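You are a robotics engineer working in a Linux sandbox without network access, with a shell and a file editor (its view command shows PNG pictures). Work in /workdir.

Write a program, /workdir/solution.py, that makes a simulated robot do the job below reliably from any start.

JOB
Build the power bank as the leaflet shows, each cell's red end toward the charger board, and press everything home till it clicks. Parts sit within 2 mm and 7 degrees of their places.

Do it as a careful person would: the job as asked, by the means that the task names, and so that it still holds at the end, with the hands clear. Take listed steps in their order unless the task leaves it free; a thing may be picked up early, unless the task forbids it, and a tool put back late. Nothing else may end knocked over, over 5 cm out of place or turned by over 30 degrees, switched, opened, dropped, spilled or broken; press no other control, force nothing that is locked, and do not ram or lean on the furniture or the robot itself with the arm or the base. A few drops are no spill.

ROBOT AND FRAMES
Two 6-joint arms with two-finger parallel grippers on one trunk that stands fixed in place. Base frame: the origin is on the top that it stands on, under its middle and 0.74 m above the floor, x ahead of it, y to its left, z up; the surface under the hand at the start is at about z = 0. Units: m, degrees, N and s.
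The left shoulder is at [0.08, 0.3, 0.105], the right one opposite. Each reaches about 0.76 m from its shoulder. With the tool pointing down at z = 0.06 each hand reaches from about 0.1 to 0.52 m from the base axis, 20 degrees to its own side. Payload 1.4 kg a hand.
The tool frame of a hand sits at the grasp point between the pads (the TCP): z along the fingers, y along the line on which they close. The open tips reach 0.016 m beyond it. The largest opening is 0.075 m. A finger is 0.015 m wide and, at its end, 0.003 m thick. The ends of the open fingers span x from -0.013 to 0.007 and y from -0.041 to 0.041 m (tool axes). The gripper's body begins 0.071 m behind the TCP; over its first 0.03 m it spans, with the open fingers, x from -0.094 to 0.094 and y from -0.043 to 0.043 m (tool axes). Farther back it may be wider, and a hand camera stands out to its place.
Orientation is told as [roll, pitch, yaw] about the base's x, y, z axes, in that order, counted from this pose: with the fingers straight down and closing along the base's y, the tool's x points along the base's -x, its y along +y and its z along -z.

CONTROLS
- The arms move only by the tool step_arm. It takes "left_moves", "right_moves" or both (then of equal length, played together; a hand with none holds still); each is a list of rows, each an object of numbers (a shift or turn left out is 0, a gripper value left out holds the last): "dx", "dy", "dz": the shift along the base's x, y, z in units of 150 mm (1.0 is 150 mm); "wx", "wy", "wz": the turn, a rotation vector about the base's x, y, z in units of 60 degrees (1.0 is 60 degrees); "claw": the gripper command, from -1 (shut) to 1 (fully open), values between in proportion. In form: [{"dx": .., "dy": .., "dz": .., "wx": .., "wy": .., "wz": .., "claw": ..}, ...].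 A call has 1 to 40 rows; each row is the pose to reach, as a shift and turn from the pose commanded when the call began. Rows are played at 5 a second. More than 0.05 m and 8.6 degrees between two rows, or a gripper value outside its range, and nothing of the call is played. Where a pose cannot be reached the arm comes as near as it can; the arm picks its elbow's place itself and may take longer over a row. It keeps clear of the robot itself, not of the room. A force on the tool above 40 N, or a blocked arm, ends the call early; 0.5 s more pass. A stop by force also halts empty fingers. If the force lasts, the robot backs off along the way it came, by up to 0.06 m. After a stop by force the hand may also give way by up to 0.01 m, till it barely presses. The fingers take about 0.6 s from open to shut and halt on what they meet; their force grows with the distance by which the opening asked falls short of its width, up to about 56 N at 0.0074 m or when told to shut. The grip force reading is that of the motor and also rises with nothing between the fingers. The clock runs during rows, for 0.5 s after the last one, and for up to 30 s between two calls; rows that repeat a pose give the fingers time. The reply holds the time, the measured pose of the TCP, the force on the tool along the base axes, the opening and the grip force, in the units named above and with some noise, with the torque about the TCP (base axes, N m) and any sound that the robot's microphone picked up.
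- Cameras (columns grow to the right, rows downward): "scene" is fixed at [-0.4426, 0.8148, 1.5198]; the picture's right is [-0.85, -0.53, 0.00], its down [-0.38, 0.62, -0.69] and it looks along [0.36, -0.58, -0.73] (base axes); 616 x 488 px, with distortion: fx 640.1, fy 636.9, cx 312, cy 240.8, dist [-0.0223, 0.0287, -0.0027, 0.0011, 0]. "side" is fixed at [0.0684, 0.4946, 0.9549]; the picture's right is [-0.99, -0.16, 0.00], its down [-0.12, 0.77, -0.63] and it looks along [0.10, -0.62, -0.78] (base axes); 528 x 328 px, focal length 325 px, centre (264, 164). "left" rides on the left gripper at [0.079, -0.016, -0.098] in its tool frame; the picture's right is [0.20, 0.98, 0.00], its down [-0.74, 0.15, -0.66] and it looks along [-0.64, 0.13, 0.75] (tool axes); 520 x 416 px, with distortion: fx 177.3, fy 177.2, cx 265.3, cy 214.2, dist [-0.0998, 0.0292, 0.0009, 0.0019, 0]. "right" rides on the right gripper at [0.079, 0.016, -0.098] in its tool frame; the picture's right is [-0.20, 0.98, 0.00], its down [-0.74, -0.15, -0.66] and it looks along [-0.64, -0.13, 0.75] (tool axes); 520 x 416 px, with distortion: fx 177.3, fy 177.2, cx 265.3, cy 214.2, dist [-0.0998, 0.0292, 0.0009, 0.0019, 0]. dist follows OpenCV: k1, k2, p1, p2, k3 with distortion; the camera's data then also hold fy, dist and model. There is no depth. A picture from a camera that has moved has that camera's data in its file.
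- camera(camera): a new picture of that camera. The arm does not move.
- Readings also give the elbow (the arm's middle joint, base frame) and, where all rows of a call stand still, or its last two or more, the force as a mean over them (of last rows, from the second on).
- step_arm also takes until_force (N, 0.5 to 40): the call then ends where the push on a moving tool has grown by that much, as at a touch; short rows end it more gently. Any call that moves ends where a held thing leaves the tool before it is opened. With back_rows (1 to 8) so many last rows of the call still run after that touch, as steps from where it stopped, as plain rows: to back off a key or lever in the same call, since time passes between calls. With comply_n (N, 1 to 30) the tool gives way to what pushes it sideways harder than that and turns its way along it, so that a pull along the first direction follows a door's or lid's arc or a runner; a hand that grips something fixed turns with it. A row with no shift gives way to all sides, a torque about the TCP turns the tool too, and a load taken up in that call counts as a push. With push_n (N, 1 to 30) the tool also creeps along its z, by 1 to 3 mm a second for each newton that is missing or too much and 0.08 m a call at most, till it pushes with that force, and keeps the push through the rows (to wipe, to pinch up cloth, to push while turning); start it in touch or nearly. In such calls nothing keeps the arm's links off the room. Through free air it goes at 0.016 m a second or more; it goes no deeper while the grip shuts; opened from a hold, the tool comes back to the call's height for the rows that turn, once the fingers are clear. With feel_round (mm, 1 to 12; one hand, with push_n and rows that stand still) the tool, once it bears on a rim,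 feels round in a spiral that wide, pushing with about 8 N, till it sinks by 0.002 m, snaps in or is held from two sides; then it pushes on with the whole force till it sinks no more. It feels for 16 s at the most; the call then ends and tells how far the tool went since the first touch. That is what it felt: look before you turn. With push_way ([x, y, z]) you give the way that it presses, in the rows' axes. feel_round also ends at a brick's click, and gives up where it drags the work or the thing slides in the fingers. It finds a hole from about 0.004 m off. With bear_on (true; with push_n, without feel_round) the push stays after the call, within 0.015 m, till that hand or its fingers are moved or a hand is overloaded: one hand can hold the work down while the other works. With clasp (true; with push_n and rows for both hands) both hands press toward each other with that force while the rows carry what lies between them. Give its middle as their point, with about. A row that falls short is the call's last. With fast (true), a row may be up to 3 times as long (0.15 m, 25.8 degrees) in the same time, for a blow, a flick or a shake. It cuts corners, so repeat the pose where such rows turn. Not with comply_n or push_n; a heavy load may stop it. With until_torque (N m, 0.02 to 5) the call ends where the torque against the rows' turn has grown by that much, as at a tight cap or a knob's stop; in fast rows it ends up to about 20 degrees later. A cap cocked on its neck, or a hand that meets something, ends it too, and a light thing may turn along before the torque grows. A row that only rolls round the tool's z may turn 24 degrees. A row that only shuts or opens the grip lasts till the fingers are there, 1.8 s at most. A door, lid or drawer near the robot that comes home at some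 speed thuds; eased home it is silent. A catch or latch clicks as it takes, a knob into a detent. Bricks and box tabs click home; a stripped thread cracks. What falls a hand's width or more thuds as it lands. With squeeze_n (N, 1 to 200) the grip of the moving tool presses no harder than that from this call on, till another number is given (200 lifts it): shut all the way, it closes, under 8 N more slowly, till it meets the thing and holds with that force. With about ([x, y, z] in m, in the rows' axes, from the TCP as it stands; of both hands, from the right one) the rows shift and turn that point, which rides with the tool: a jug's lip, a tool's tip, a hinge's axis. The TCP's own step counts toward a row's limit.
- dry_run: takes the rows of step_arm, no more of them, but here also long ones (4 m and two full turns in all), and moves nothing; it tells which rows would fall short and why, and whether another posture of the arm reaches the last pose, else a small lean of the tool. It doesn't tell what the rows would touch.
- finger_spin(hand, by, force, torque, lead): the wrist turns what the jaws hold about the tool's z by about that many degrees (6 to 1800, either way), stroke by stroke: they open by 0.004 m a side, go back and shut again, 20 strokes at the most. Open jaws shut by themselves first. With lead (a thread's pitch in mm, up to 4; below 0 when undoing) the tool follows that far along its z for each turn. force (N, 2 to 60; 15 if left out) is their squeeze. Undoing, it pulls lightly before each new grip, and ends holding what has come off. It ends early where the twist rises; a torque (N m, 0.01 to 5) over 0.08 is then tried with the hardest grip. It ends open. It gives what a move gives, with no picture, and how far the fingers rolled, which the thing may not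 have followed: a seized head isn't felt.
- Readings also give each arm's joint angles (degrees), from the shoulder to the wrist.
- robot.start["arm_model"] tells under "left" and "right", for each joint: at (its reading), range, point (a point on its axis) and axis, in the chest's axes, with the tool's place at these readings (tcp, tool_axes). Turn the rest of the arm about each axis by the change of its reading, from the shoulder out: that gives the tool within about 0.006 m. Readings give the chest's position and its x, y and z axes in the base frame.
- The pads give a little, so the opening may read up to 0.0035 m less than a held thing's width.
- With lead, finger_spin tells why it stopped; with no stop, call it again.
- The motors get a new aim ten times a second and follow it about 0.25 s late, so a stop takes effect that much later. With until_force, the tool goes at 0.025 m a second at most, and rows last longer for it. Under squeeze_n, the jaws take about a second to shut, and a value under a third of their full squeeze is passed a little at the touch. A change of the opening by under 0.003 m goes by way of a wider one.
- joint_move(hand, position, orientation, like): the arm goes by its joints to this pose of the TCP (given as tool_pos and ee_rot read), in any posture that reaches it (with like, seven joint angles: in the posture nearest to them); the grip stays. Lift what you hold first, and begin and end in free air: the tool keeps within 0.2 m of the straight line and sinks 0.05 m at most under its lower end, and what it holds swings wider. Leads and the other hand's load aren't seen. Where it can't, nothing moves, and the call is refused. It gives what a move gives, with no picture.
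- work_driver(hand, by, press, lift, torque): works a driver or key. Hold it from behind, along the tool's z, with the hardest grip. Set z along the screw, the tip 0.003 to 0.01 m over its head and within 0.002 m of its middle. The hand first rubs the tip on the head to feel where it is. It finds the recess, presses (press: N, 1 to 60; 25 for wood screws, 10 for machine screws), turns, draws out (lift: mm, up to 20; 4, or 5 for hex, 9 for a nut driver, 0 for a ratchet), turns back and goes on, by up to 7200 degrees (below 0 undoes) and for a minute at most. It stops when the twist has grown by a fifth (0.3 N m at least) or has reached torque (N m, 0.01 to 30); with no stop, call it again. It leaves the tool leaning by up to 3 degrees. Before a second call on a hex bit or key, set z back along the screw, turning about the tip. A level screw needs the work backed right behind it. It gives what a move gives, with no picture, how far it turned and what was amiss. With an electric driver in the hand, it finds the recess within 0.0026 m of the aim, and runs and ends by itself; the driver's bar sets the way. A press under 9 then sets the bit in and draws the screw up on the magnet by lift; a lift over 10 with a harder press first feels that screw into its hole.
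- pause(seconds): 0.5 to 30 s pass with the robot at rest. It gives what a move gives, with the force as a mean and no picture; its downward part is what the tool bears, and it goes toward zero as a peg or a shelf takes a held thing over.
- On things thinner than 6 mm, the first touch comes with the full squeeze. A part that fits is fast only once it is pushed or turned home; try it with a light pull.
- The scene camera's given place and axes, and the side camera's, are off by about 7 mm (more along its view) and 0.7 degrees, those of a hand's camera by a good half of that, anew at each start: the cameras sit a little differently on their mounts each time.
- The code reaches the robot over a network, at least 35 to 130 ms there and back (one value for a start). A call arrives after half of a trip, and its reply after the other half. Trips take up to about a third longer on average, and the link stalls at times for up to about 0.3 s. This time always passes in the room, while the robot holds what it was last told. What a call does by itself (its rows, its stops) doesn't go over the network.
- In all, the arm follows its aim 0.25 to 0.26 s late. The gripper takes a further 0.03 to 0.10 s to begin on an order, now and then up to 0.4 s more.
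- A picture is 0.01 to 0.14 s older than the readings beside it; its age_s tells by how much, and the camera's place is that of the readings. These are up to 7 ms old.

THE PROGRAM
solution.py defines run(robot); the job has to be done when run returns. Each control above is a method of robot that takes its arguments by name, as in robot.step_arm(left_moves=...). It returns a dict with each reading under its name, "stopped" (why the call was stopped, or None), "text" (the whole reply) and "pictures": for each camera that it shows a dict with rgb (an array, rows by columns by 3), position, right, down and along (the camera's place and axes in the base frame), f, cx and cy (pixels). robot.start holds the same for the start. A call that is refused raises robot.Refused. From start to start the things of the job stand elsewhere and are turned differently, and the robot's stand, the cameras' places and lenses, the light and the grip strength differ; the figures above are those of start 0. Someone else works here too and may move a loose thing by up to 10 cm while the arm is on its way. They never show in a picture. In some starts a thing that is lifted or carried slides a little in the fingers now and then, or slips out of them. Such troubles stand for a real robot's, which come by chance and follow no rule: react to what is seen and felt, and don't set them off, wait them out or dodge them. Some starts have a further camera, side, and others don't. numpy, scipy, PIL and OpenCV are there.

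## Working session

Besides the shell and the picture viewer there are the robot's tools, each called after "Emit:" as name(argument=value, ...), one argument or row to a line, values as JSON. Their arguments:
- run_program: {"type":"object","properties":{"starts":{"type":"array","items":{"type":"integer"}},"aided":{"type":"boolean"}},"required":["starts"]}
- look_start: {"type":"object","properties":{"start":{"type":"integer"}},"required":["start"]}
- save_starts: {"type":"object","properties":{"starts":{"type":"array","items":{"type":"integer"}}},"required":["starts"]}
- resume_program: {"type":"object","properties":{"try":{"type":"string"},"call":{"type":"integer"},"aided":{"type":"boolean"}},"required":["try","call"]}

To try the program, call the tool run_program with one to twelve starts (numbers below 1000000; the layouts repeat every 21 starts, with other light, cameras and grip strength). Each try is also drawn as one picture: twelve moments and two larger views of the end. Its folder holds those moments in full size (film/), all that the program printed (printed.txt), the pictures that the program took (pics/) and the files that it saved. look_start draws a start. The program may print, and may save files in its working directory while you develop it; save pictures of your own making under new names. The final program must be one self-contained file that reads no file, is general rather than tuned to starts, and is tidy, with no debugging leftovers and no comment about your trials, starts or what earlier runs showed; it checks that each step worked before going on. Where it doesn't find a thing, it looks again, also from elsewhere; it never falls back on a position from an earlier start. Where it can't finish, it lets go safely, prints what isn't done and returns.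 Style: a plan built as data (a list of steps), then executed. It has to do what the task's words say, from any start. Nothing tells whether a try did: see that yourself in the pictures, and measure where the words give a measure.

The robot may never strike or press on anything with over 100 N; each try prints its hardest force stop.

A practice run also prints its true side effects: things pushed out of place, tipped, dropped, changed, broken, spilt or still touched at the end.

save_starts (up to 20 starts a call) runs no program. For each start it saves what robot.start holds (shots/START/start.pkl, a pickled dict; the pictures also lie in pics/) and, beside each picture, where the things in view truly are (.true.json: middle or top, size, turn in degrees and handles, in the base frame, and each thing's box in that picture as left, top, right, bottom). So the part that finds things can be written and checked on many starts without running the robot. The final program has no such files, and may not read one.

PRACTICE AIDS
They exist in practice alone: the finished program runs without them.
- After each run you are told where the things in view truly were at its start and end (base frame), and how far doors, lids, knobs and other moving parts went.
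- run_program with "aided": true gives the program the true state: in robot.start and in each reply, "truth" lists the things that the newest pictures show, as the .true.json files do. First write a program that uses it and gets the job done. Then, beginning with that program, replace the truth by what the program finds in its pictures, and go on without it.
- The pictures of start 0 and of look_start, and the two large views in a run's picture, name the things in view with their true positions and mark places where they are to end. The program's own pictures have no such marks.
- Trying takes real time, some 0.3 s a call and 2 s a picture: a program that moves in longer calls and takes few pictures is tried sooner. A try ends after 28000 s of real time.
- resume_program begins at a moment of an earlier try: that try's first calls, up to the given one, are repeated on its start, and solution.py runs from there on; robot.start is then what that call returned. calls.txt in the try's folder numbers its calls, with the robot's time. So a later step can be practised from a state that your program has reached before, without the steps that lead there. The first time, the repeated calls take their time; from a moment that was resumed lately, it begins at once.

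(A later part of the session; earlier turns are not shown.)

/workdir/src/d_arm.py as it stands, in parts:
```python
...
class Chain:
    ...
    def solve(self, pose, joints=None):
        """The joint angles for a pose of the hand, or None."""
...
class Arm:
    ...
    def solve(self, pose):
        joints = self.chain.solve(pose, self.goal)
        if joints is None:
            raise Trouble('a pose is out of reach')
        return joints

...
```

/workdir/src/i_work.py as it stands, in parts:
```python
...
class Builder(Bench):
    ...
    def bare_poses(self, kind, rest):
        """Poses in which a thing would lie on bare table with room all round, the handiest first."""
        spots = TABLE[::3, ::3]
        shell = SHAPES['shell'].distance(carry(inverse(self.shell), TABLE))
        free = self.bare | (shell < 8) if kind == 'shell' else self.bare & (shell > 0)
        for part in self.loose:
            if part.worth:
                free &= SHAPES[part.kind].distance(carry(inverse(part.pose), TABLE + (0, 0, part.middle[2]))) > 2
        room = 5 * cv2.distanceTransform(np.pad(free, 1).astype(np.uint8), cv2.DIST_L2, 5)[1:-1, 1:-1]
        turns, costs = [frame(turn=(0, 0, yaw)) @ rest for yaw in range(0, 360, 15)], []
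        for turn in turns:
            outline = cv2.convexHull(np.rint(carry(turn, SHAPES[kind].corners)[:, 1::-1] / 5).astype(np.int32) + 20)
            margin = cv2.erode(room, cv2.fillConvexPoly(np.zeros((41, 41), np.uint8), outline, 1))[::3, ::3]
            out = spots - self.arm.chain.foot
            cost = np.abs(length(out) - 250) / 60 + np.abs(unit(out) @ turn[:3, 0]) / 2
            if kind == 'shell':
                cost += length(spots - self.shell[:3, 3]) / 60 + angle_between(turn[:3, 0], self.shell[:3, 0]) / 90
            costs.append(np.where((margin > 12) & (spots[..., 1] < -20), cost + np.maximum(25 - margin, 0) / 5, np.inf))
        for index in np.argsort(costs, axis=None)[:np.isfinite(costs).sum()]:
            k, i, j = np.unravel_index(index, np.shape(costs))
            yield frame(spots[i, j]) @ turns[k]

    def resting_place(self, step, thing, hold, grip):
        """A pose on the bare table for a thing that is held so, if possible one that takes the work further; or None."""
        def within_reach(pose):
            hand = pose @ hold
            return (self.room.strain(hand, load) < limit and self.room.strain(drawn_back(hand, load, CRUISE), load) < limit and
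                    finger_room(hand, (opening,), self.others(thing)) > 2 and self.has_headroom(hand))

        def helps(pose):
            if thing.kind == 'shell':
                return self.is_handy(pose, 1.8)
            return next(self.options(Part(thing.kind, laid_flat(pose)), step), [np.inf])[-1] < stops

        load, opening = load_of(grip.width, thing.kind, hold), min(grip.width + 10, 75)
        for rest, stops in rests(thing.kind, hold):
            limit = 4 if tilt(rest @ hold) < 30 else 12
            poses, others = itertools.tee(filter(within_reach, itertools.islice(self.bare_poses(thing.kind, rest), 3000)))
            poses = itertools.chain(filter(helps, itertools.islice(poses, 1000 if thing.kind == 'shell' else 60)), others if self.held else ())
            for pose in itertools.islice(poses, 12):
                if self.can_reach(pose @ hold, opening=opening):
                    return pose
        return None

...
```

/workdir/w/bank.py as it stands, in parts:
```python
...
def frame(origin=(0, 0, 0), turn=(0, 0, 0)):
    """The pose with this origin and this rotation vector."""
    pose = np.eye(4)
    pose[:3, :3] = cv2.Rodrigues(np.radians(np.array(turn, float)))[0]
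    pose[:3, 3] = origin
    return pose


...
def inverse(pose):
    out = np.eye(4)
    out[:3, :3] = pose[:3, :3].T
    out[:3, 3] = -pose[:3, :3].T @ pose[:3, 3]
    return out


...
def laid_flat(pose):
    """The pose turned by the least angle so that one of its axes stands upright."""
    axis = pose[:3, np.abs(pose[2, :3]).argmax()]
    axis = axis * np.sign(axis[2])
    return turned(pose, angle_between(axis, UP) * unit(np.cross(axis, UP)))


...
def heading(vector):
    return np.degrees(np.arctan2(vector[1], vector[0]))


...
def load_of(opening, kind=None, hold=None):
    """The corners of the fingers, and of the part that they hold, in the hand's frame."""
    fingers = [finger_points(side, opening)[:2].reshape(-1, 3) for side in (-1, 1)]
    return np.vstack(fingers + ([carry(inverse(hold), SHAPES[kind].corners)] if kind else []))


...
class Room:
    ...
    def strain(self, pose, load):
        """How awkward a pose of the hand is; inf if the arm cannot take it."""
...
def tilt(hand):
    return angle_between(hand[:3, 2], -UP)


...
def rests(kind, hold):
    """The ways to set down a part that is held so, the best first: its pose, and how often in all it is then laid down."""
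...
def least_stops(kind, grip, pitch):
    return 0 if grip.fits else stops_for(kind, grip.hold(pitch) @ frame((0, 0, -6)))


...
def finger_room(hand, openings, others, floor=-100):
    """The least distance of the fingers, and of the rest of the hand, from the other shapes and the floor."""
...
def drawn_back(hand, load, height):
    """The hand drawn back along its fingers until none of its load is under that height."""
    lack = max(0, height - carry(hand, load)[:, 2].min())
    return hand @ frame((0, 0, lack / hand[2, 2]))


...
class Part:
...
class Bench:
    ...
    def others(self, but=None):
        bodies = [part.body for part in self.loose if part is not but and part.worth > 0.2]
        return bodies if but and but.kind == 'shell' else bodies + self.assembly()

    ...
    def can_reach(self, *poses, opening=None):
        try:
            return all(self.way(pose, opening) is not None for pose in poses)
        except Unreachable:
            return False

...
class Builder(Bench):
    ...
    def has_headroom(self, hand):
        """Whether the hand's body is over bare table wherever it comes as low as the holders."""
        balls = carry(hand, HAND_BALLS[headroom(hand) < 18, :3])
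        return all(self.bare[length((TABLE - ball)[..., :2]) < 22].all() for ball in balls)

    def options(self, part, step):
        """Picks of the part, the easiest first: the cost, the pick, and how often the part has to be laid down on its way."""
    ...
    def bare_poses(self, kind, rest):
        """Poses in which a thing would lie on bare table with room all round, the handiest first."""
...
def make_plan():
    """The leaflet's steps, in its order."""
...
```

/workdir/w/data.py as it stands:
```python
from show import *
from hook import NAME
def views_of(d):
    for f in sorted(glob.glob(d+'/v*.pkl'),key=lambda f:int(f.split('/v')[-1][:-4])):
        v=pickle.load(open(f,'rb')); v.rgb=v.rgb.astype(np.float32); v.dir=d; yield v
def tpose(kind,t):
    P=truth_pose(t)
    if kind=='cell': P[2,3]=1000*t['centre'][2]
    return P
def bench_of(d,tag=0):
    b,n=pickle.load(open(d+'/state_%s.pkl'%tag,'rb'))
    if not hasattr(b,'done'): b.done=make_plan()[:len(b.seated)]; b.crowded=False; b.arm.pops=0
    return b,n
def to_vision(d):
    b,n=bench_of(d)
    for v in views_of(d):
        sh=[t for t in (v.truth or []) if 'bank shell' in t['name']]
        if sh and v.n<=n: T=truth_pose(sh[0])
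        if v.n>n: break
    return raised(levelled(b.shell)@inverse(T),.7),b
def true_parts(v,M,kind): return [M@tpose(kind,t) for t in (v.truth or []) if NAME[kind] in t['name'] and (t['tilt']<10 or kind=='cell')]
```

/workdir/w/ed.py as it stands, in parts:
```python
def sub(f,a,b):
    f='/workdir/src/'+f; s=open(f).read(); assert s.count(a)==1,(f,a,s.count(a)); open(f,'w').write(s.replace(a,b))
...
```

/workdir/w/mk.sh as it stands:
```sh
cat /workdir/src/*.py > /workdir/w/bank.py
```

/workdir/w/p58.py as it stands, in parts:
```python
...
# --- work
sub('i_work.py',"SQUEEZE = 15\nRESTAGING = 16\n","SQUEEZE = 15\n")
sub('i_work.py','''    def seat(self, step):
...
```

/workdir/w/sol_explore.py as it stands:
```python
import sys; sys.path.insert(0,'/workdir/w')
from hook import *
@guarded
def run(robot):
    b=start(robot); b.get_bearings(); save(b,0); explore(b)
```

```bash
cd /workdir; cat src/a_geom.py src/d_arm.py src/f_room.py
```

```text
"""Builds the power bank with the right arm, guided by its hand camera.

Lengths are in mm and angles in degrees. A pose is a 4 x 4 matrix. The hand's frame is the
tool's, moved out to the middle between the fingertips. A part's frame lies in the middle of
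its underside and has the shell's axes once the part is seated; the shell's x runs from the
board to the far end.
"""
import contextlib
import functools
import itertools
from dataclasses import dataclass, field, replace

import cv2
import numpy as np
from scipy import ndimage
from scipy.spatial import ConvexHull
from scipy.spatial.transform import Rotation


class Trouble(Exception):
    """An attempt did not come off; the step may be tried again."""


class Unreachable(Trouble):
    """The arm cannot get to a pose; it has not moved."""


class Missing(Trouble):
    """A search all over the table has failed."""


# ---------------------------------------------------------------- poses

def frame(origin=(0, 0, 0), turn=(0, 0, 0)):
    """The pose with this origin and this rotation vector."""
    pose = np.eye(4)
    pose[:3, :3] = cv2.Rodrigues(np.radians(np.array(turn, float)))[0]
    pose[:3, 3] = origin
    return pose


def from_axes(origin, x, y, z):
    u, _, v = np.linalg.svd(np.array([x, y, z], float).T)
    pose = frame(origin)
    pose[:3, :3] = u @ v
    return pose


def inverse(pose):
    out = np.eye(4)
    out[:3, :3] = pose[:3, :3].T
    out[:3, 3] = -pose[:3, :3].T @ pose[:3, 3]
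    return out


def carry(pose, points):
    return np.asarray(points, float) @ pose[:3, :3].T + pose[:3, 3]


def nudged(pose, step):
    """The pose shifted by step[:3] and turned about its own origin by step[3:], in outer axes."""
    out = frame(turn=step[3:]) @ pose
    out[:3, 3] = pose[:3, 3] + step[:3]
    return out


def offset(pose, origin):
    """The step that takes origin to pose; undoes nudged."""
    turn = Rotation.from_matrix(pose[:3, :3] @ origin[:3, :3].T).as_rotvec(degrees=True)
    return np.r_[pose[:3, 3] - origin[:3, 3], turn]


def raised(pose, height):
    return frame((0, 0, height)) @ pose


def levelled(pose, height=0):
    return frame((*pose[:2, 3], height), (0, 0, heading(pose[:3, 0])))


def turned(pose, turn):
    return nudged(pose, np.r_[0, 0, 0, turn])


def laid_flat(pose):
    """The pose turned by the least angle so that one of its axes stands upright."""
    axis = pose[:3, np.abs(pose[2, :3]).argmax()]
    axis = axis * np.sign(axis[2])
    return turned(pose, angle_between(axis, UP) * unit(np.cross(axis, UP)))


def length(vectors):
    return np.sqrt(np.einsum('...i,...i', vectors, vectors))


def unit(vectors):
    vectors = np.asarray(vectors, float)
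    return vectors / np.maximum(length(vectors), 1e-12)[..., None]


def heading(vector):
    return np.degrees(np.arctan2(vector[1], vector[0]))


def direction(angle):
    return np.array([np.cos(np.radians(angle)), np.sin(np.radians(angle)), 0])


def wrapped(angle):
    return (angle + 180) % 360 - 180


def angle_between(a, b):
    return np.degrees(np.arccos(np.clip(unit(a) @ unit(b), -1, 1)))


def first(items):
    return items[0]


def cheapest_first(candidates, rate, backlog=30):
    """The rated options, the cheapest first. Each candidate begins with the least that it can cost, which rises;
    its rating is a list of options that begin with their cost."""
    rated = []
    for candidate in candidates:
        while rated and (rated[0][0] < candidate[0] + 1 or len(rated) > backlog):
            yield rated.pop(0)
        rated = sorted(rated + rate(*candidate), key=first)
    yield from rated


def either_way(angles):
    return sorted({side * angle for angle in angles for side in (-1, 1)})


def spread(*deviations):
    return np.diag(np.square(deviations, dtype=float))


UP = np.array([0, 0, 1.0])
DOWN = frame(turn=(0, 180, 0))
HALF_TURN = frame(turn=(0, 0, 180))
UPRIGHT, FALLEN = frame(), frame(turn=(0, 90, 0))
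STRIPS = ('red strip', 'yellow strip', 'black strip')
TIP = frame((0, 0, 16))


# ---------------------------------------------------------------- the arm

JOINTS = [0, 1, 3, 4, 5, 6]
STIFFNESS = np.array([85, 85, 85, 10, 10, 10]) * np.pi / 180 * 1000
DRAG = np.array([0.3, 0.42, 0.55, 0.45, 0.4, 0.35])
SHIVER = np.array([1.3, 1.7, -1.7, 1.3, -1.3, 1.3])


def shivering(joints, size=1.0):
    """A dying shiver about the joint angles, which frees the joints from their friction."""
    return [joints + SHIVER * share * (-1) ** k for k, share in enumerate(np.linspace(size, 0, round(12 * size)))]


class Chain:
    """The arm's kinematics, with errors: offsets of the joints, the stand's height and lean, the sag."""

    # Joint offsets, their sag under the hand's weight, the stand's height and lean, the hand's mounting.
    USUAL = np.array([0, 0, 0, 0, 0, 0.16, 0.03, 0.95, 1.3, 0, 0, -0.77, -1.4, 0, 0, 0.1, 0])
    DOUBTS = np.array([3, 3, 3, 3, 3, 0.03, 0.05, 0.25, 0.3, 1.5, 0.2, 0.2, 0.6, 0.8, 0.7, 0.2, 0.2])

    def __init__(self, start):
        model, chest = start['arm_model']['right'], np.array(start['chest position'])
        self.zero, self.limits = np.array(model['at'])[JOINTS], np.array(model['range'])[JOINTS]
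        self.points = 1000 * (np.array(model['point'])[JOINTS] + chest)
        self.axes = unit(np.array(model['axis'])[JOINTS])
        self.rest = from_axes(1000 * (model['tcp'] + chest), *model['tool_axes']) @ TIP
        self.foot = self.points[0] * (1, 1, 0)
        self.set_errors(np.zeros(len(self.DOUBTS)))

    def set_errors(self, errors):
        self.errors = errors
        self.offsets, self.sag = np.r_[0, errors[:5]], np.r_[0, errors[5:9], 0]
        self.stand = frame((0, 0, errors[9]), (*errors[10:12], 0))
        self.hand = self.rest @ frame(errors[12:15], (*errors[15:17], 0))

    def stiff_links(self, angles):
        pose, points, axes = self.stand, [], []
        for point, axis, angle in zip(self.points, self.axes, np.radians(angles)):
            points.append(pose[:3, :3] @ point + pose[:3, 3])
            axes.append(pose[:3, :3] @ axis)
            turn = np.eye(4)
            turn[:3, :3] = cv2.Rodrigues(axis * angle)[0]
            turn[:3, 3] = point - turn[:3, :3] @ point
            pose = pose @ turn
        return pose @ self.hand, np.array(points), np.array(axes)

    def links(self, joints):
        """The hand's pose, and a point on each joint's axis and that axis."""
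        angles = joints + self.offsets - self.zero
        pose, points, axes = self.stiff_links(angles)
        if not self.sag.any():
            return pose, points, axes
        levers = carry(pose, (-40, 0, -110)) - points
        return self.stiff_links(angles + self.sag * (levers[:, 0] * axes[:, 1] - levers[:, 1] * axes[:, 0]) / 100)

    def pose(self, joints):
        return self.links(joints)[0]

    def rates(self, joints):
        """The hand's pose, and the step that it makes for a degree of each joint."""
        pose, points, axes = self.links(joints)
        return pose, np.vstack([np.radians(np.cross(axes, pose[:3, 3] - points)).T, axes.T])

    def solve(self, pose, joints=None):
        """The joint angles for a pose of the hand, or None."""
        if joints is None:
            wrist = carry(pose, (-45, 0, -150)) - self.foot
            swing = heading(wrist)
            joints = np.array([swing, 15, 95, 60, 90, wrapped(swing - heading(np.cross(pose[:3, 1], UP)))])
        for _ in range(20):
            now, rates = self.rates(joints)
            error = offset(pose, now)
            if np.abs(error).max() < 1e-3:
                return joints
            change = np.linalg.solve(rates.T @ rates + 1e-5 * np.eye(6), rates.T @ error)
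            joints = joints + change * min(1, 30 / np.abs(change).max())
        return None

    def calibrate(self, sights):
        """Fits the errors to sights of one thing at rest: pairs of a view and the thing's fit there."""
        held = [inverse(view.hand) @ fit.pose for view, fit in sights]
        weights = [np.linalg.cholesky(np.linalg.inv(fit.doubt + spread(0.5, 0.5, 0.5, 0.2, 0.2, 0.2))).T
                   for _, fit in sights]

        def thing(guess):
            return frame((guess[0], guess[1], 0), (0, 0, guess[2]))

        def misfit(guess):
            self.set_errors(guess[3:])
            return np.concatenate([weight @ offset(self.pose(view.joints) @ lay, thing(guess))
                                   for (view, _), lay, weight in zip(sights, held, weights)])

        start = sights[0][1].pose
        guess = np.r_[start[:2, 3], heading(start[:3, 0]), self.errors]
        prior = np.diag(np.r_[0, 0, 0, self.DOUBTS ** -2.0])
        for width in (1000, 1000, 10, 4, 3):
            gaps = misfit(guess)
            slopes = np.array([misfit(guess + 0.05 * step) - gaps for step in np.eye(len(guess))]) / 0.05
            trust = np.repeat(1 / (1 + (length(gaps.reshape(-1, 6)) / width) ** 2), 6)
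            guess = guess - np.linalg.solve(slopes * trust @ slopes.T + prior,
                                            slopes * trust @ gaps + prior @ (guess - np.r_[0, 0, 0, self.USUAL]))
        return thing(guess), length(misfit(guess).reshape(-1, 6))

    def slack(self, joints):
        return np.minimum(joints - self.limits[:, 0], self.limits[:, 1] - joints).min()


class Arm:
    """The right arm. Its soft joints are steered one by one, allowing for their friction."""

    def __init__(self, robot):
        self.robot = robot
        self.clicks = self.pops = 0
        self.told, self.chain = Chain(robot.start), Chain(robot.start)
        self.chain.set_errors(Chain.USUAL)
        self.read(robot.start)
        self.aim, self.goal = self.reading, self.joints

    def read(self, reply):
        turn = Rotation.from_euler('xyz', reply['right_ee_rot'], degrees=True).as_rotvec(degrees=True)
        self.reading = frame(1000 * np.array(reply['right_tool_pos']), turn) @ DOWN
        rough = np.array(reply['right_joint angles'])[JOINTS]
        joints = self.told.solve(self.reading @ TIP, rough)
        self.joints = rough if joints is None else joints
        self.opening = 1000 * reply['right_width']
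        self.force = np.array(reply.get('right_mean force', reply['right_force']))
        self.listen(reply)

    def listen(self, reply):
        """Counts the clicks with which parts go home, and the pops with which they come loose again."""
        heard = ' '.join(line for line in reply['text'].splitlines() if line.startswith('heard'))
        self.clicks += heard.count('snap') + heard.count('click')
        self.pops += heard.count('pop')

    @property
    def pose(self):
        return self.chain.pose(self.joints)

    def solve(self, pose):
        joints = self.chain.solve(pose, self.goal)
        if joints is None:
            raise Trouble('a pose is out of reach')
        return joints

    def tool(self, joints):
        """The tool's pose, as the robot reckons it, at these joint angles."""
        return self.told.pose(np.clip(joints, *(self.told.limits + (0.3, -0.3)).T)) @ inverse(TIP)

    def rows(self, poses, opening=None):
        """The poses as rows; their turns run on past 180 degrees."""
        claw = {} if opening is None else {'claw': float(np.clip(opening / 37.5 - 1, -1, 1))}
        steps = [np.zeros(6)] + [offset(pose, self.aim) for pose in poses]
        for last, step in zip(steps, steps[1:]):
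            if length(step[3:] - last[3:]) > 180:
                step[3:] -= 360 * unit(step[3:])
        return [dict(zip(('dx', 'dy', 'dz', 'wx', 'wy', 'wz'), (step / np.repeat((150, 60), 3)).tolist()), **claw)
                for step in steps[1:]]

    def allows(self, path, opening=None):
        """Whether the robot itself finds the path, and a shiver at its end, in reach and clear of its body."""
        path = path[::-(len(path) // 36 + 1)][::-1] + [path[-1] + SHIVER, path[-1] - SHIVER]
        reply = self.robot.dry_run(right_moves=self.rows(map(self.tool, path), opening))
        self.listen(reply)
        if 'no clear posture' in reply['text']:
            raise Unreachable('a pose is too close to the robot')
        return 'fall short' not in reply['text']

    def play(self, path, opening=None, **options):
        """Sends the joint angles of the path as rows."""
        poses, last = [], self.aim
        for pose in map(self.tool, path):
            step = offset(pose, last)
            count = int(max(length(step[:3]) / 45, length(step[3:]) / 8)) + 1
            poses += [nudged(last, step * (k + 1) / count) for k in range(count)]
            last = pose
        self.goal = path[-1]
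        while poses:
            count = next((k for k, pose in enumerate(poses[:40]) if length(offset(pose, self.aim)[3:]) > 165), 40)
            some, poses = poses[:count], poses[count:]
            reply = self.robot.step_arm(right_moves=self.rows(some, opening), **options)
            self.read(reply)
            if reply['stopped'] or 'out of reach' in reply['text']:
                self.aim, self.goal = self.reading, self.joints
                raise Trouble(reply['stopped'] or 'a pose is out of reach')
            self.aim = some[-1]

    def glide(self, pose, opening=None, pace=8, shake=0):
        """Goes straight to the pose, leading each joint by its friction, and shivers there if told to."""
        start = self.chain.pose(self.goal)
        step = offset(pose, start)
        count = int(max(length(step[:3]) / pace, length(step[3:]) / 5)) + 1
        path = [self.solve(nudged(start, step * k / count)) for k in range(count + 1)]
        led = [b + DRAG * np.clip((b - a) / (0.1 / count), -1, 1) for a, b in zip(path, path[1:])]
        self.play(led + (shivering(path[-1], shake) if shake else led[-1:] * 3 + path[-1:]), opening)

    def settle(self, pose, opening=None, within=0.6, tries=2):
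        """Brings the fingertips to a pose in free air. What the arm stays off shows where its aim truly lies."""
        for _ in range(tries):
            if length(offset(pose, self.chain.pose(self.goal))) > 3:
                self.glide(pose, opening, shake=1)
            else:
                self.play(shivering(self.solve(pose)), opening)
            error = offset(self.reading, self.aim)
            if length(self.force) < 3.5:
                scatter = length(pose[:3, 3] - self.chain.foot) / 60
                self.aim = nudged(self.aim, error * np.clip(length(error[:3]) / scatter, 0.3, 0.9))
            if length(error[:2]) < within and abs(error[2]) < 2 * within:
                break

    def make_up(self, pose, within):
        """Moves on by what the fingertips have stayed off the pose, unless they bear on something."""
        for _ in range(2):
            if length(offset(self.pose, pose)[:3]) > within and length(self.force) < 4:
                self.aim, self.goal = self.reading, self.joints
                self.glide(pose)

    def push(self, pose, force):
        """Aims so far under the pose that the fingertips press down there with about that force (N)."""
        joints = self.solve(pose)
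        bent = joints - force * np.degrees(self.chain.rates(joints)[1][2]) / STIFFNESS
        self.play([(self.goal + bent) / 2, bent, bent])

    def grip(self, opening, squeeze=None):
        """Moves the fingers alone."""
        self.play([self.goal] * 4, opening, **({'squeeze_n': squeeze} if squeeze else {}))


# ---------------------------------------------------------------- the room

# Balls that cover the hand but for its fingers, and the wider ones that the robot keeps clear of itself.
HAND_BALLS = np.array([(77, 16, -100, 23), (-45, 0, -110, 48), (-17, 36, -80, 26), (-17, -36, -80, 26),
                       (-15, 45, -55, 20), (-15, -45, -55, 20), (-45, 42, -65, 20), (-45, -42, -65, 20)], float)
GUARD_BALLS = np.array([(84, 20, -134, 46), (-22, 29, -76, 71), (-20, -37, -77, 64), (2, 41, -22, 40),
                        (3, -40, -19, 39), (-63, 0, -203, 78)], float)
LEAFLET_LEAN = np.radians(22)
CRUISE = 42


def load_of(opening, kind=None, hold=None):
    """The corners of the fingers, and of the part that they hold, in the hand's frame."""
    fingers = [finger_points(side, opening)[:2].reshape(-1, 3) for side in (-1, 1)]
    return np.vstack(fingers + ([carry(inverse(hold), SHAPES[kind].corners)] if kind else []))


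def distance_to_segment(points, a, b):
    share = np.clip((points - a) @ (b - a) / ((b - a) @ (b - a)), 0, 1)
    return length(points - a - share[:, None] * (b - a))


class Room:
    """What the arm keeps clear of. Until the wall and the leaflets are seen, it assumes them close by."""

    def __init__(self, arm):
        self.chain, self.told = arm.chain, arm.told
        self.wall = frame((300, -630, 0), (0, 0, -90))
        self.stand = frame((470, -300, 0))
        self.leaflets = np.arange(-500, 700, 10.0)

    def measure(self, views):
        """Finds the lines where the table meets the wall and the leaflets; their x points off the table."""
        self.wall = self.border(views, -90, range(270, 520, 4), np.arange(20, 420, 8.0)) @ frame((10, 0, 0))
        self.stand = self.border(views, 0, range(380, 560, 4), np.arange(-280, 100, 8.0))
        along = np.arange(-500, 700, 10.0)
        behind = carry(self.stand, [(x, y, 0) for y in along for x in range(10, 80, 10)])
        bare = (consensus(views, View.shows_table, behind).reshape(len(along), -1) > 0.6).any(1)
        self.leaflets = along[ndimage.binary_opening(~ndimage.binary_opening(bare, np.ones(3)), np.ones(9))]

    def border(self, views, way, distances, along):
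        best, distances = [], np.array(distances)
        for turn in np.arange(-8, 8.1, 1):
            line_frame = frame(self.chain.foot, (0, 0, way + turn))
            points = carry(line_frame, [(x, y, 0) for x in distances for y in along])
            green = consensus(views, View.greenness, points).reshape(len(distances), -1)
            steps = np.nan_to_num(green[:-4] + green[1:-3] - green[3:-1] - green[4:]).clip(-0.2, 0.2).mean(1) / 2
            best.append((steps.max(), line_frame @ frame((distances[steps.argmax() + 2], 0, 0))))
        contrast, pose = max(best, key=first)
        if contrast < 0.01:
            raise Trouble("the table's border was not seen")
        return pose

    def gaps(self, points):
        """How far each point is from the wall, the leaflets and the mast."""
        x, y, z = carry(inverse(self.stand), points).T
        before = z * np.sin(LEAFLET_LEAN) - x * np.cos(LEAFLET_LEAN)
        beside = np.abs(y[:, None] - np.r_[self.leaflets, 1e4]).min(1) - 10
        return np.min([-carry(inverse(self.wall), points)[:, 0], np.maximum(before, beside), length(points[:, :2]) - 62], 0)

    def own_gap(self, joints):
        """The room that is left, as the robot reckons it, between the hand and the arm's foot or its upper link."""
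        hand, points, _ = self.told.links(joints)
        balls = carry(hand, GUARD_BALLS[:, :3])
        foot = length(np.maximum(np.abs(balls - self.told.foot) - (7, 76, 50), 0))
        return (np.minimum(foot, distance_to_segment(balls, *points[1:3]) - 15) - GUARD_BALLS[:, 3]).min()

    def gap(self, joints, load):
        """The least room that the arm has, and its load: the corners of the fingers and of what they hold."""
        hand, points, _ = self.chain.links(joints)
        balls, sizes, load = carry(hand, HAND_BALLS[:, :3]), HAND_BALLS[:, 3], carry(hand, load)
        return np.r_[self.gaps(points[2:]) - (45, 48, 55, 45), self.gaps(balls) - sizes, self.gaps(load), balls[:, 2] - sizes + 5,
                     distance_to_segment(load, self.chain.foot, self.chain.foot + 70 * UP) - 38, self.own_gap(joints) + 12].min()

    def strain(self, pose, load):
        """How awkward a pose of the hand is; inf if the arm cannot take it."""
        joints = self.chain.solve(pose)
        if joints is None:
            return np.inf
        slack, gap = self.chain.slack(joints), self.gap(joints, load)
        if slack < 2.5 or gap < 8:
            return np.inf
        return abs(joints[5]) / 60 + np.exp((10 - slack) / 5) + np.exp((25 - gap) / 10)

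    def leg(self, a, b):
        """Joint angles from a to b, along which the fingertips' height changes evenly."""
        ends = self.chain.pose(a), self.chain.pose(b)
        count = int(max(np.abs(b - a).max() / 7, length(ends[1][:3, 3] - ends[0][:3, 3]) / 35)) + 2
        path = []
        for share in np.sin(np.linspace(0, np.pi / 2, count + 1)[1:]) * 0.4 + np.linspace(0, 0.6, count + 1)[1:]:
            joints = a + share * (b - a)
            pose = self.chain.pose(joints)
            lack = ends[0][2, 3] + share * (ends[1][2, 3] - ends[0][2, 3]) - pose[2, 3]
            level = self.chain.solve(raised(pose, lack), joints)
            path.append(level if level is not None and (lack > 0 or self.chain.slack(level) > 2) else joints)
        return path

    def routes(self, start, goal, load):
        """The ways between two sets of joint angles, direct or by poses nearer to the middle: the clear ones, then the tight."""
        def hub(joints, most):
            swing = np.clip(joints[0], -most, most)
            pose = frame(self.chain.foot + 240 * direction(swing) + (0, 0, 70), (0, 0, swing - joints[5])) @ DOWN
            return self.chain.solve(pose, np.r_[swing, 10, 100, 60, 90, joints[5]])

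        least, tight = min(self.gap(start, load) - 3, self.gap(goal, load) - 3, 15), []
        out, back = hub(start, 30), hub(goal, 30)
        for stops in ([], [out], [back], [out, back], [hub(start, 55), hub(goal, 55)]):
            stops = [start, *stops, goal]
            path = [joints for a, b in zip(stops, stops[1:]) for joints in self.leg(a, b)]
            if (gap := min(self.gap(joints, load) for joints in path)) > least:
                yield path
            elif gap > 4:
                tight.append((-gap, path))
        yield from (path for _, path in sorted(tight, key=first))


def consensus(views, reading, points):
    """For each point, the mean of what the views read there, the nearer ones counting more."""
    read = np.array([reading(view, points) for view in views])
    weights = np.array([length(points - view.camera[:3, 3]) ** -4 for view in views]) * np.isfinite(read)
    return np.nansum(read * weights, 0) / np.where(weights.any(0), weights.sum(0), np.nan)
```

```bash
cd /workdir/w; sh mk.sh; cat ed.py; ls ../runs | grep 039; (time python t68.py 1 57 52) 2>&1 | cut -c1-260
```

```text
def sub(f,a,b):
    f='/workdir/src/'+f; s=open(f).read(); assert s.count(a)==1,(f,a,s.count(a)); open(f,'w').write(s.replace(a,b))
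def between(f,a,b,new):
    f='/workdir/src/'+f; s=open(f).read(); i=s.index(a); j=s.index(b,i) if b else len(s); open(f,'w').write(s[:i]+new+s[j:])
039_start46
039_start47
039_start48
039_start52
039_start53
039_start54
039_start55
039_start57
039_start59
039_start62
039_start63
039_start66
57 yellow  56s (150,-170) w62 a0 s2 | b0 l0 f0.3 | (15,-545) w62 a42 s1 | b42 l0 f0.2 | (60,-50) w62 a42 s1 | b42 l0 f0.2 | (60,-50) w62 a42 s1 | b42 l0 f0.2 | (60,-50) w62 a42 s1 | b42 l0 f0.2 | (60,-50) w62 a42 s1 | b42 l0 f0.2
57 cap 54s (300,-485) w8 a0 s2 | b0 l0 f0.2 | (210,-500) w8 a39 s1 | b36 l0 f2.8 | (210,-500) w8 a36 s1 | b36 l0 f0.4 | (210,-500) w8 a36 s1 | b36 l0 f0.4 | (210,-500) w8 a36 s1 | b36 l0 f0.4 | (210,-500) w8 a36 s1 | b36 l0 f0.4
57 display 7s (120,-590) w15 a30 s2 | b30 l0 f0.2 | (15,-545) w18 a36 s1 | b42 l12 f3.7 | (-30,-530) w14 a12 s0
57 display 1s NO PICK
57 display 17s (-30,-545) w18 a18 s2 | b42 l30 f1.7 | (-15,-530) w18 a36 s1 | b42 l12 f3.7 | (-30,-530) w14 a12 s0
52 yellow  7s (195,-125) w62 a0 s2 | b0 l0 f0.3 | (15,-545) w62 a42 s1 | b44 l4 f4.5 | (0,-545) w3 a0 s0
52 cap 4s (465,-440) w8 a0 s2 | b0 l0 f0.2 | (210,-500) w8 a36 s1 | b42 l12 f1.6 | (0,-545) w8 a0 s0
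52 display 1s (420,-590) w18 a36 s1 | b42 l12 f3.8 | (0,-545) w14 a0 s0
52 display 0s (60,-500) w14 a36 s1 | b42 l12 f3.2 | (150,-530) w14 a0 s0
52 display 4s (150,-140) w18 a18 s2 | b42 l30 f1.7 | (15,-545) w15 a24 s2 | b24 l0 f0.7 | (180,-80) w18 a36 s1 | b42 l12 f3.8 | (0,-545) w14 a0 s0

real	2m35.814s
user	2m35.055s
sys	0m0.784s
```

```bash
cd /workdir/w; cat data.py; cat > t69.py <<'E'
from data import *
import time,hook,sys,collections
class R:
    def dry_run(s,**k): return {'text':''}
b,n=bench_of('/workdir/runs/039_start57',0); b.robot=b.arm.robot=R(); plan=make_plan(); k=4; b.done=plan[:k]; b.todo=plan[k:]; step=plan[k]; kind=step.kind
b.loose=[p for p in b.loose if p.kind not in [s.kind for s in plan[:k+1]]]
print('shell',b.shell[:3,3],heading(b.shell[:3,0]))
grips=[g for g in GRIPS[kind] if g.tumble and least_stops(kind,g,0)==1]
print([(g.width,g.tumble) for g in grips])
g=[g for g in grips if g.width==62][-1]
g=[g for g in grips if g.tumble==(0,42)][0]
hold=g.hold()@frame((0,0,-1.3)); load=load_of(g.width,kind,hold)
for rest,stops in rests(kind,hold):
    print(stops,tilt(rest@hold)); C=collections.Counter(); good=[]
    for i,pose in enumerate(itertools.islice(b.bare_poses(kind,rest),0,20000)):
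        if i%5: continue
        hand=pose@hold
        r=(b.room.strain(hand,load)<12, b.room.strain(drawn_back(hand,load,CRUISE),load)<12, finger_room(hand,(72,),b.others())>2, b.has_headroom(hand))
        C[tuple(map(int,r))]+=1
        if all(r): good.append((i,*pose[:2,3].round().tolist()))
    print(i,C,good[:20]); break
cv2.imwrite('a.png',cv2.resize((b.bare*255).astype(np.uint8)[::-1,::-1],None,fx=4,fy=4,interpolation=0))
E
time python t69.py
```

```text
from show import *
from hook import NAME
def views_of(d):
    for f in sorted(glob.glob(d+'/v*.pkl'),key=lambda f:int(f.split('/v')[-1][:-4])):
        v=pickle.load(open(f,'rb')); v.rgb=v.rgb.astype(np.float32); v.dir=d; yield v
def tpose(kind,t):
    P=truth_pose(t)
    if kind=='cell': P[2,3]=1000*t['centre'][2]
    return P
def bench_of(d,tag=0):
    b,n=pickle.load(open(d+'/state_%s.pkl'%tag,'rb'))
    if not hasattr(b,'done'): b.done=make_plan()[:len(b.seated)]; b.crowded=False; b.arm.pops=0
    return b,n
def to_vision(d):
    b,n=bench_of(d)
    for v in views_of(d):
        sh=[t for t in (v.truth or []) if 'bank shell' in t['name']]
        if sh and v.n<=n: T=truth_pose(sh[0])
        if v.n>n: break
    return raised(levelled(b.shell)@inverse(T),.7),b
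def true_parts(v,M,kind): return [M@tpose(kind,t) for t in (v.truth or []) if NAME[kind] in t['name'] and (t['tilt']<10 or kind=='cell')]
shell [ 283.92 -205.93    0.  ] -89.21647070636406
[(62, (0, 0)), (62, (0, 6)), (62, (0, 12)), (62, (0, 18)), (62, (0, 24)), (62, (0, 30)), (62, (0, 36)), (62, (0, 42)), (62, (0, 48)), (62, (0, 54)), (62, (0, 312)), (62, (0, 318)), (62, (0, 324)), (62, (0, 330)), (62, (0, 336)), (62, (0, 342)), (62, (0, 348)), (62, (0, 354))]
1 41.999999999999986
8911 Counter({(0, 0, 1, 0): 558, (0, 0, 0, 0): 283, (0, 0, 1, 1): 256, (1, 1, 1, 1): 138, (1, 1, 0, 0): 130, (1, 1, 1, 0): 84, (1, 0, 0, 0): 81, (1, 0, 1, 0): 59, (0, 1, 1, 1): 52, (1, 0, 1, 1): 42, (0, 1, 0, 0): 25, (0, 0, 0, 1): 25, (0, 1, 1, 0): 25, (1, 1, 0, 1): 19, (1, 0, 0, 1): 3, (0, 1, 0, 1): 3}) [(5, 15.0, -545.0), (10, 60.0, -545.0), (30, 30.0, -545.0), (35, 30.0, -545.0), (45, 0.0, -545.0), (65, 0.0, -530.0), (85, -30.0, -530.0), (115, 30.0, -560.0), (155, 0.0, -560.0), (170, 60.0, -530.0), (195, -30.0, -530.0), (210, -15.0, -560.0), (235, 90.0, -530.0), (260, 45.0, -560.0), (315, 30.0, -545.0), (320, 75.0, -545.0), (340, -30.0, -560.0), (360, -15.0, -545.0), (370, 15.0, -530.0), (400, 90.0, -560.0)]
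real	0m12.510s
user	0m12.624s
sys	0m0.060s
```

```bash
cd /workdir/w; cat >> t69.py <<'E'
b.held=Part(kind,inverse(hold)); b.grip=g
print('wall',b.room.wall[:3,3],heading(b.room.wall[:3,0]),'goal',b.arm.goal)
n=0
for pose in b.bare_poses(kind,rest):
    hand=pose@hold
    if b.room.strain(hand,load)<12 and b.room.strain(drawn_back(hand,load,CRUISE),load)<12 and b.has_headroom(hand):
        try: b.way(hand,72); r='ok'
        except Trouble as e: r=str(e)
        o=next(b.options(Part(kind,laid_flat(pose)),step),[np.inf])
        print(pose[:2,3],round(heading(hand[:3,2])),round(b.room.strain(hand,load),1),b.arm.chain.solve(hand).round(),r,o[0],o[-1]); n+=1
        if n>14: break
E
time python t69.py | tail -17
```

```text
8911 Counter({(0, 0, 1, 0): 558, (0, 0, 0, 0): 283, (0, 0, 1, 1): 256, (1, 1, 1, 1): 138, (1, 1, 0, 0): 130, (1, 1, 1, 0): 84, (1, 0, 0, 0): 81, (1, 0, 1, 0): 59, (0, 1, 1, 1): 52, (1, 0, 1, 1): 42, (0, 1, 0, 0): 25, (0, 0, 0, 1): 25, (0, 1, 1, 0): 25, (1, 1, 0, 1): 19, (1, 0, 0, 1): 3, (0, 1, 0, 1): 3}) [(5, 15.0, -545.0), (10, 60.0, -545.0), (30, 30.0, -545.0), (35, 30.0, -545.0), (45, 0.0, -545.0), (65, 0.0, -530.0), (85, -30.0, -530.0), (115, 30.0, -560.0), (155, 0.0, -560.0), (170, 60.0, -530.0), (195, -30.0, -530.0), (210, -15.0, -560.0), (235, 90.0, -530.0), (260, 45.0, -560.0), (315, 30.0, -545.0), (320, 75.0, -545.0), (340, -30.0, -560.0), (360, -15.0, -545.0), (370, 15.0, -530.0), (400, 90.0, -560.0)]
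wall [  60.1 -643.9    0. ] -90.0 goal [ 64.15  -5.93 109.97  75.09  89.25   0.45]
[   0. -545.] -15 3.6 [-135.   23.  119.   61.   55.   53.] there is no clear way 3.4765618135837384 0
[  15. -545.] -15 3.5 [-133.   21.  122.   59.   54.   56.] there is no clear way 3.535715787235664 0
[  60. -545.] 0 4.0 [-122.   23.  119.   62.   55.   52.] there is no clear way 3.5904824448050885 0
[  15. -545.] 0 3.1 [-129.   28.  111.   69.   59.   44.] there is no clear way 3.7255763949129452 0
[  15. -545.] 180 5.5 [-66.  19. 126.  55. 129. -57.] ok 3.7255763949129452 0
[ 105. -545.] 0 5.4 [-114.   18.  126.   54.   52.   61.] there is no clear way 3.598689021070412 0
[  75. -545.] 0 4.4 [-119.   21.  122.   59.   54.   55.] there is no clear way 3.518974676833802 0
[  45. -545.] 0 3.6 [-124.   25.  117.   64.   56.   49.] there is no clear way 3.6736436699213995 0
[  30. -545.] 0 3.3 [-127.   26.  114.   66.   57.   47.] there is no clear way 3.7312849192374764 0
[  90. -545.] 0 4.9 [-117.   19.  124.   57.   53.   58.] there is no clear way 3.5452065569222557 0
[  30. -545.] -15 3.4 [-131.   19.  125.   56.   53.   59.] there is no clear way 3.587370865733326 0
[ -15. -545.] -15 3.9 [-137.   25.  116.   63.   55.   51.] there is no clear way 3.4194574932285264 0
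[   0. -545.] 0 3.1 [-131.   30.  108.   71.   60.   42.] there is no clear way 3.6524865361255854 0
[   0. -545.] 180 6.2 [-69.  17. 128.  53. 130. -61.] ok 3.6524865361255854 0
[ -15. -530.] -15 4.3 [-139.   24.  118.   64.   56.   49.] there is no clear way 3.3528540266696734 0
real	0m18.521s
user	0m18.621s
sys	0m0.096s
```

```bash
cd /workdir/w; cat > p59.py <<'E'
from ed import *
sub('i_work.py',"for pose in itertools.islice(poses, 12):\n                if self.can_reach(pose @ hold","for pose in itertools.islice(poses, 40):\n                if self.can_reach(pose @ hold")
sub('i_work.py',"(margin > 12) & (spots[..., 1] < -20)","(margin > 12) & (spots[..., 0] > 10) & (spots[..., 1] < -20)")
E
python p59.py; sh mk.sh; (python t68.py 1 57 46 > /tmp/a.txt 2>&1 &  python t68.py 2 54 59 62 > /tmp/b.txt 2>&1; wait); cat /tmp/a.txt /tmp/b.txt | cut -c1-230
```

```text
57 yellow  16s (120,-155) w62 a0 s2 | b0 l0 f0.3 | (15,-545) w62 a42 s1 | b44 l4 f4.5 | (45,-545) w3 a24 s0
57 cap 3s NO PICK
57 display 7s (240,-335) w18 a6 s2 | b6 l0 f2.5 | (210,-500) w18 a36 s1 | b42 l12 f3.8 | (15,-545) w14 a24 s0
57 display 9s (495,-335) w15 a30 s2 | b42 l18 f2.0 | (15,-545) w18 a36 s1 | b42 l12 f3.8 | (15,-545) w14 a24 s0
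57 display 34s (75,-545) w18 a18 s2 | b42 l30 f1.7 | (15,-545) w15 a30 s2 | b30 l0 f0.2 | (210,-500) w18 a36 s1 | b42 l12 f3.8 | (15,-545) w14 a24 s0
46 yellow  6s (30,-515) w62 a0 s2 | b0 l0 f0.3 | (15,-545) w62 a42 s1 | b44 l4 f4.5 | (75,-545) w3 a0 s0
46 cap 6s (360,-695) w8 a33 s2 | b30 l0 f2.8 | (15,-545) w8 a36 s1 | b42 l12 f1.5 | (75,-545) w8 a0 s0
46 display 0s (465,-65) w18 a36 s1 | b42 l12 f3.8 | (60,-545) w14 a0 s0
46 display 6s (195,-515) w15 a0 s2 | b0 l0 f5.2 | (105,-545) w14 a36 s1 | b42 l12 f3.2 | (90,-50) w14 a23 s0
46 display 2s (45,-140) w14 a18 s3 | b18 l0 f0.4 | (15,-545) w18 a18 s2 | b42 l30 f1.7 | (90,-545) w18 a36 s1 | b42 l12 f3.7 | (75,-545) w14 a0 s0
54 yellow  13s (435,-620) w17 a30 s2 | b30 l0 f0.3 | (180,-80) w62 a42 s1 | b44 l4 f4.5 | (105,-545) w3 a12 s0
54 cap 5s (15,-485) w8 a0 s2 | b0 l0 f0.2 | (210,-500) w8 a36 s1 | b42 l12 f1.6 | (15,-545) w8 a0 s0
54 display 2s (120,-35) w18 a24 s2 | b24 l0 f0.7 | (210,-500) w18 a36 s1 | b42 l12 f3.8 | (15,-545) w14 a12 s0
54 display 3s (135,-125) w14 a30 s2 | b30 l0 f2.3 | (120,-545) w14 a36 s1 | b42 l12 f3.2 | (150,-65) w14 a0 s0
54 display 2s (30,-455) w18 a18 s2 | b42 l30 f1.7 | (105,-545) w18 a36 s1 | b42 l12 f1.0 | (105,-545) w14 a12 s0
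59 yellow  16s (180,-260) w62 a6 s2 | b6 l0 f0.6 | (180,-80) w62 a42 s1 | b44 l4 f4.5 | (75,-545) w3 a0 s0
59 cap 2s NO PICK
59 display 1s (150,-95) w18 a12 s2 | b12 l0 f1.8 | (180,-80) w18 a36 s1 | b42 l12 f3.8 | (15,-545) w14 a0 s0
59 display 1s (15,-635) w14 a36 s1 | b42 l12 f3.2 | (15,-545) w14 a0 s0
59 display 0s NO PICK
```

```bash
cd /workdir; cp w/sol_explore.py solution.py; cp -r src w/src_046
```

```text
(no output)
```

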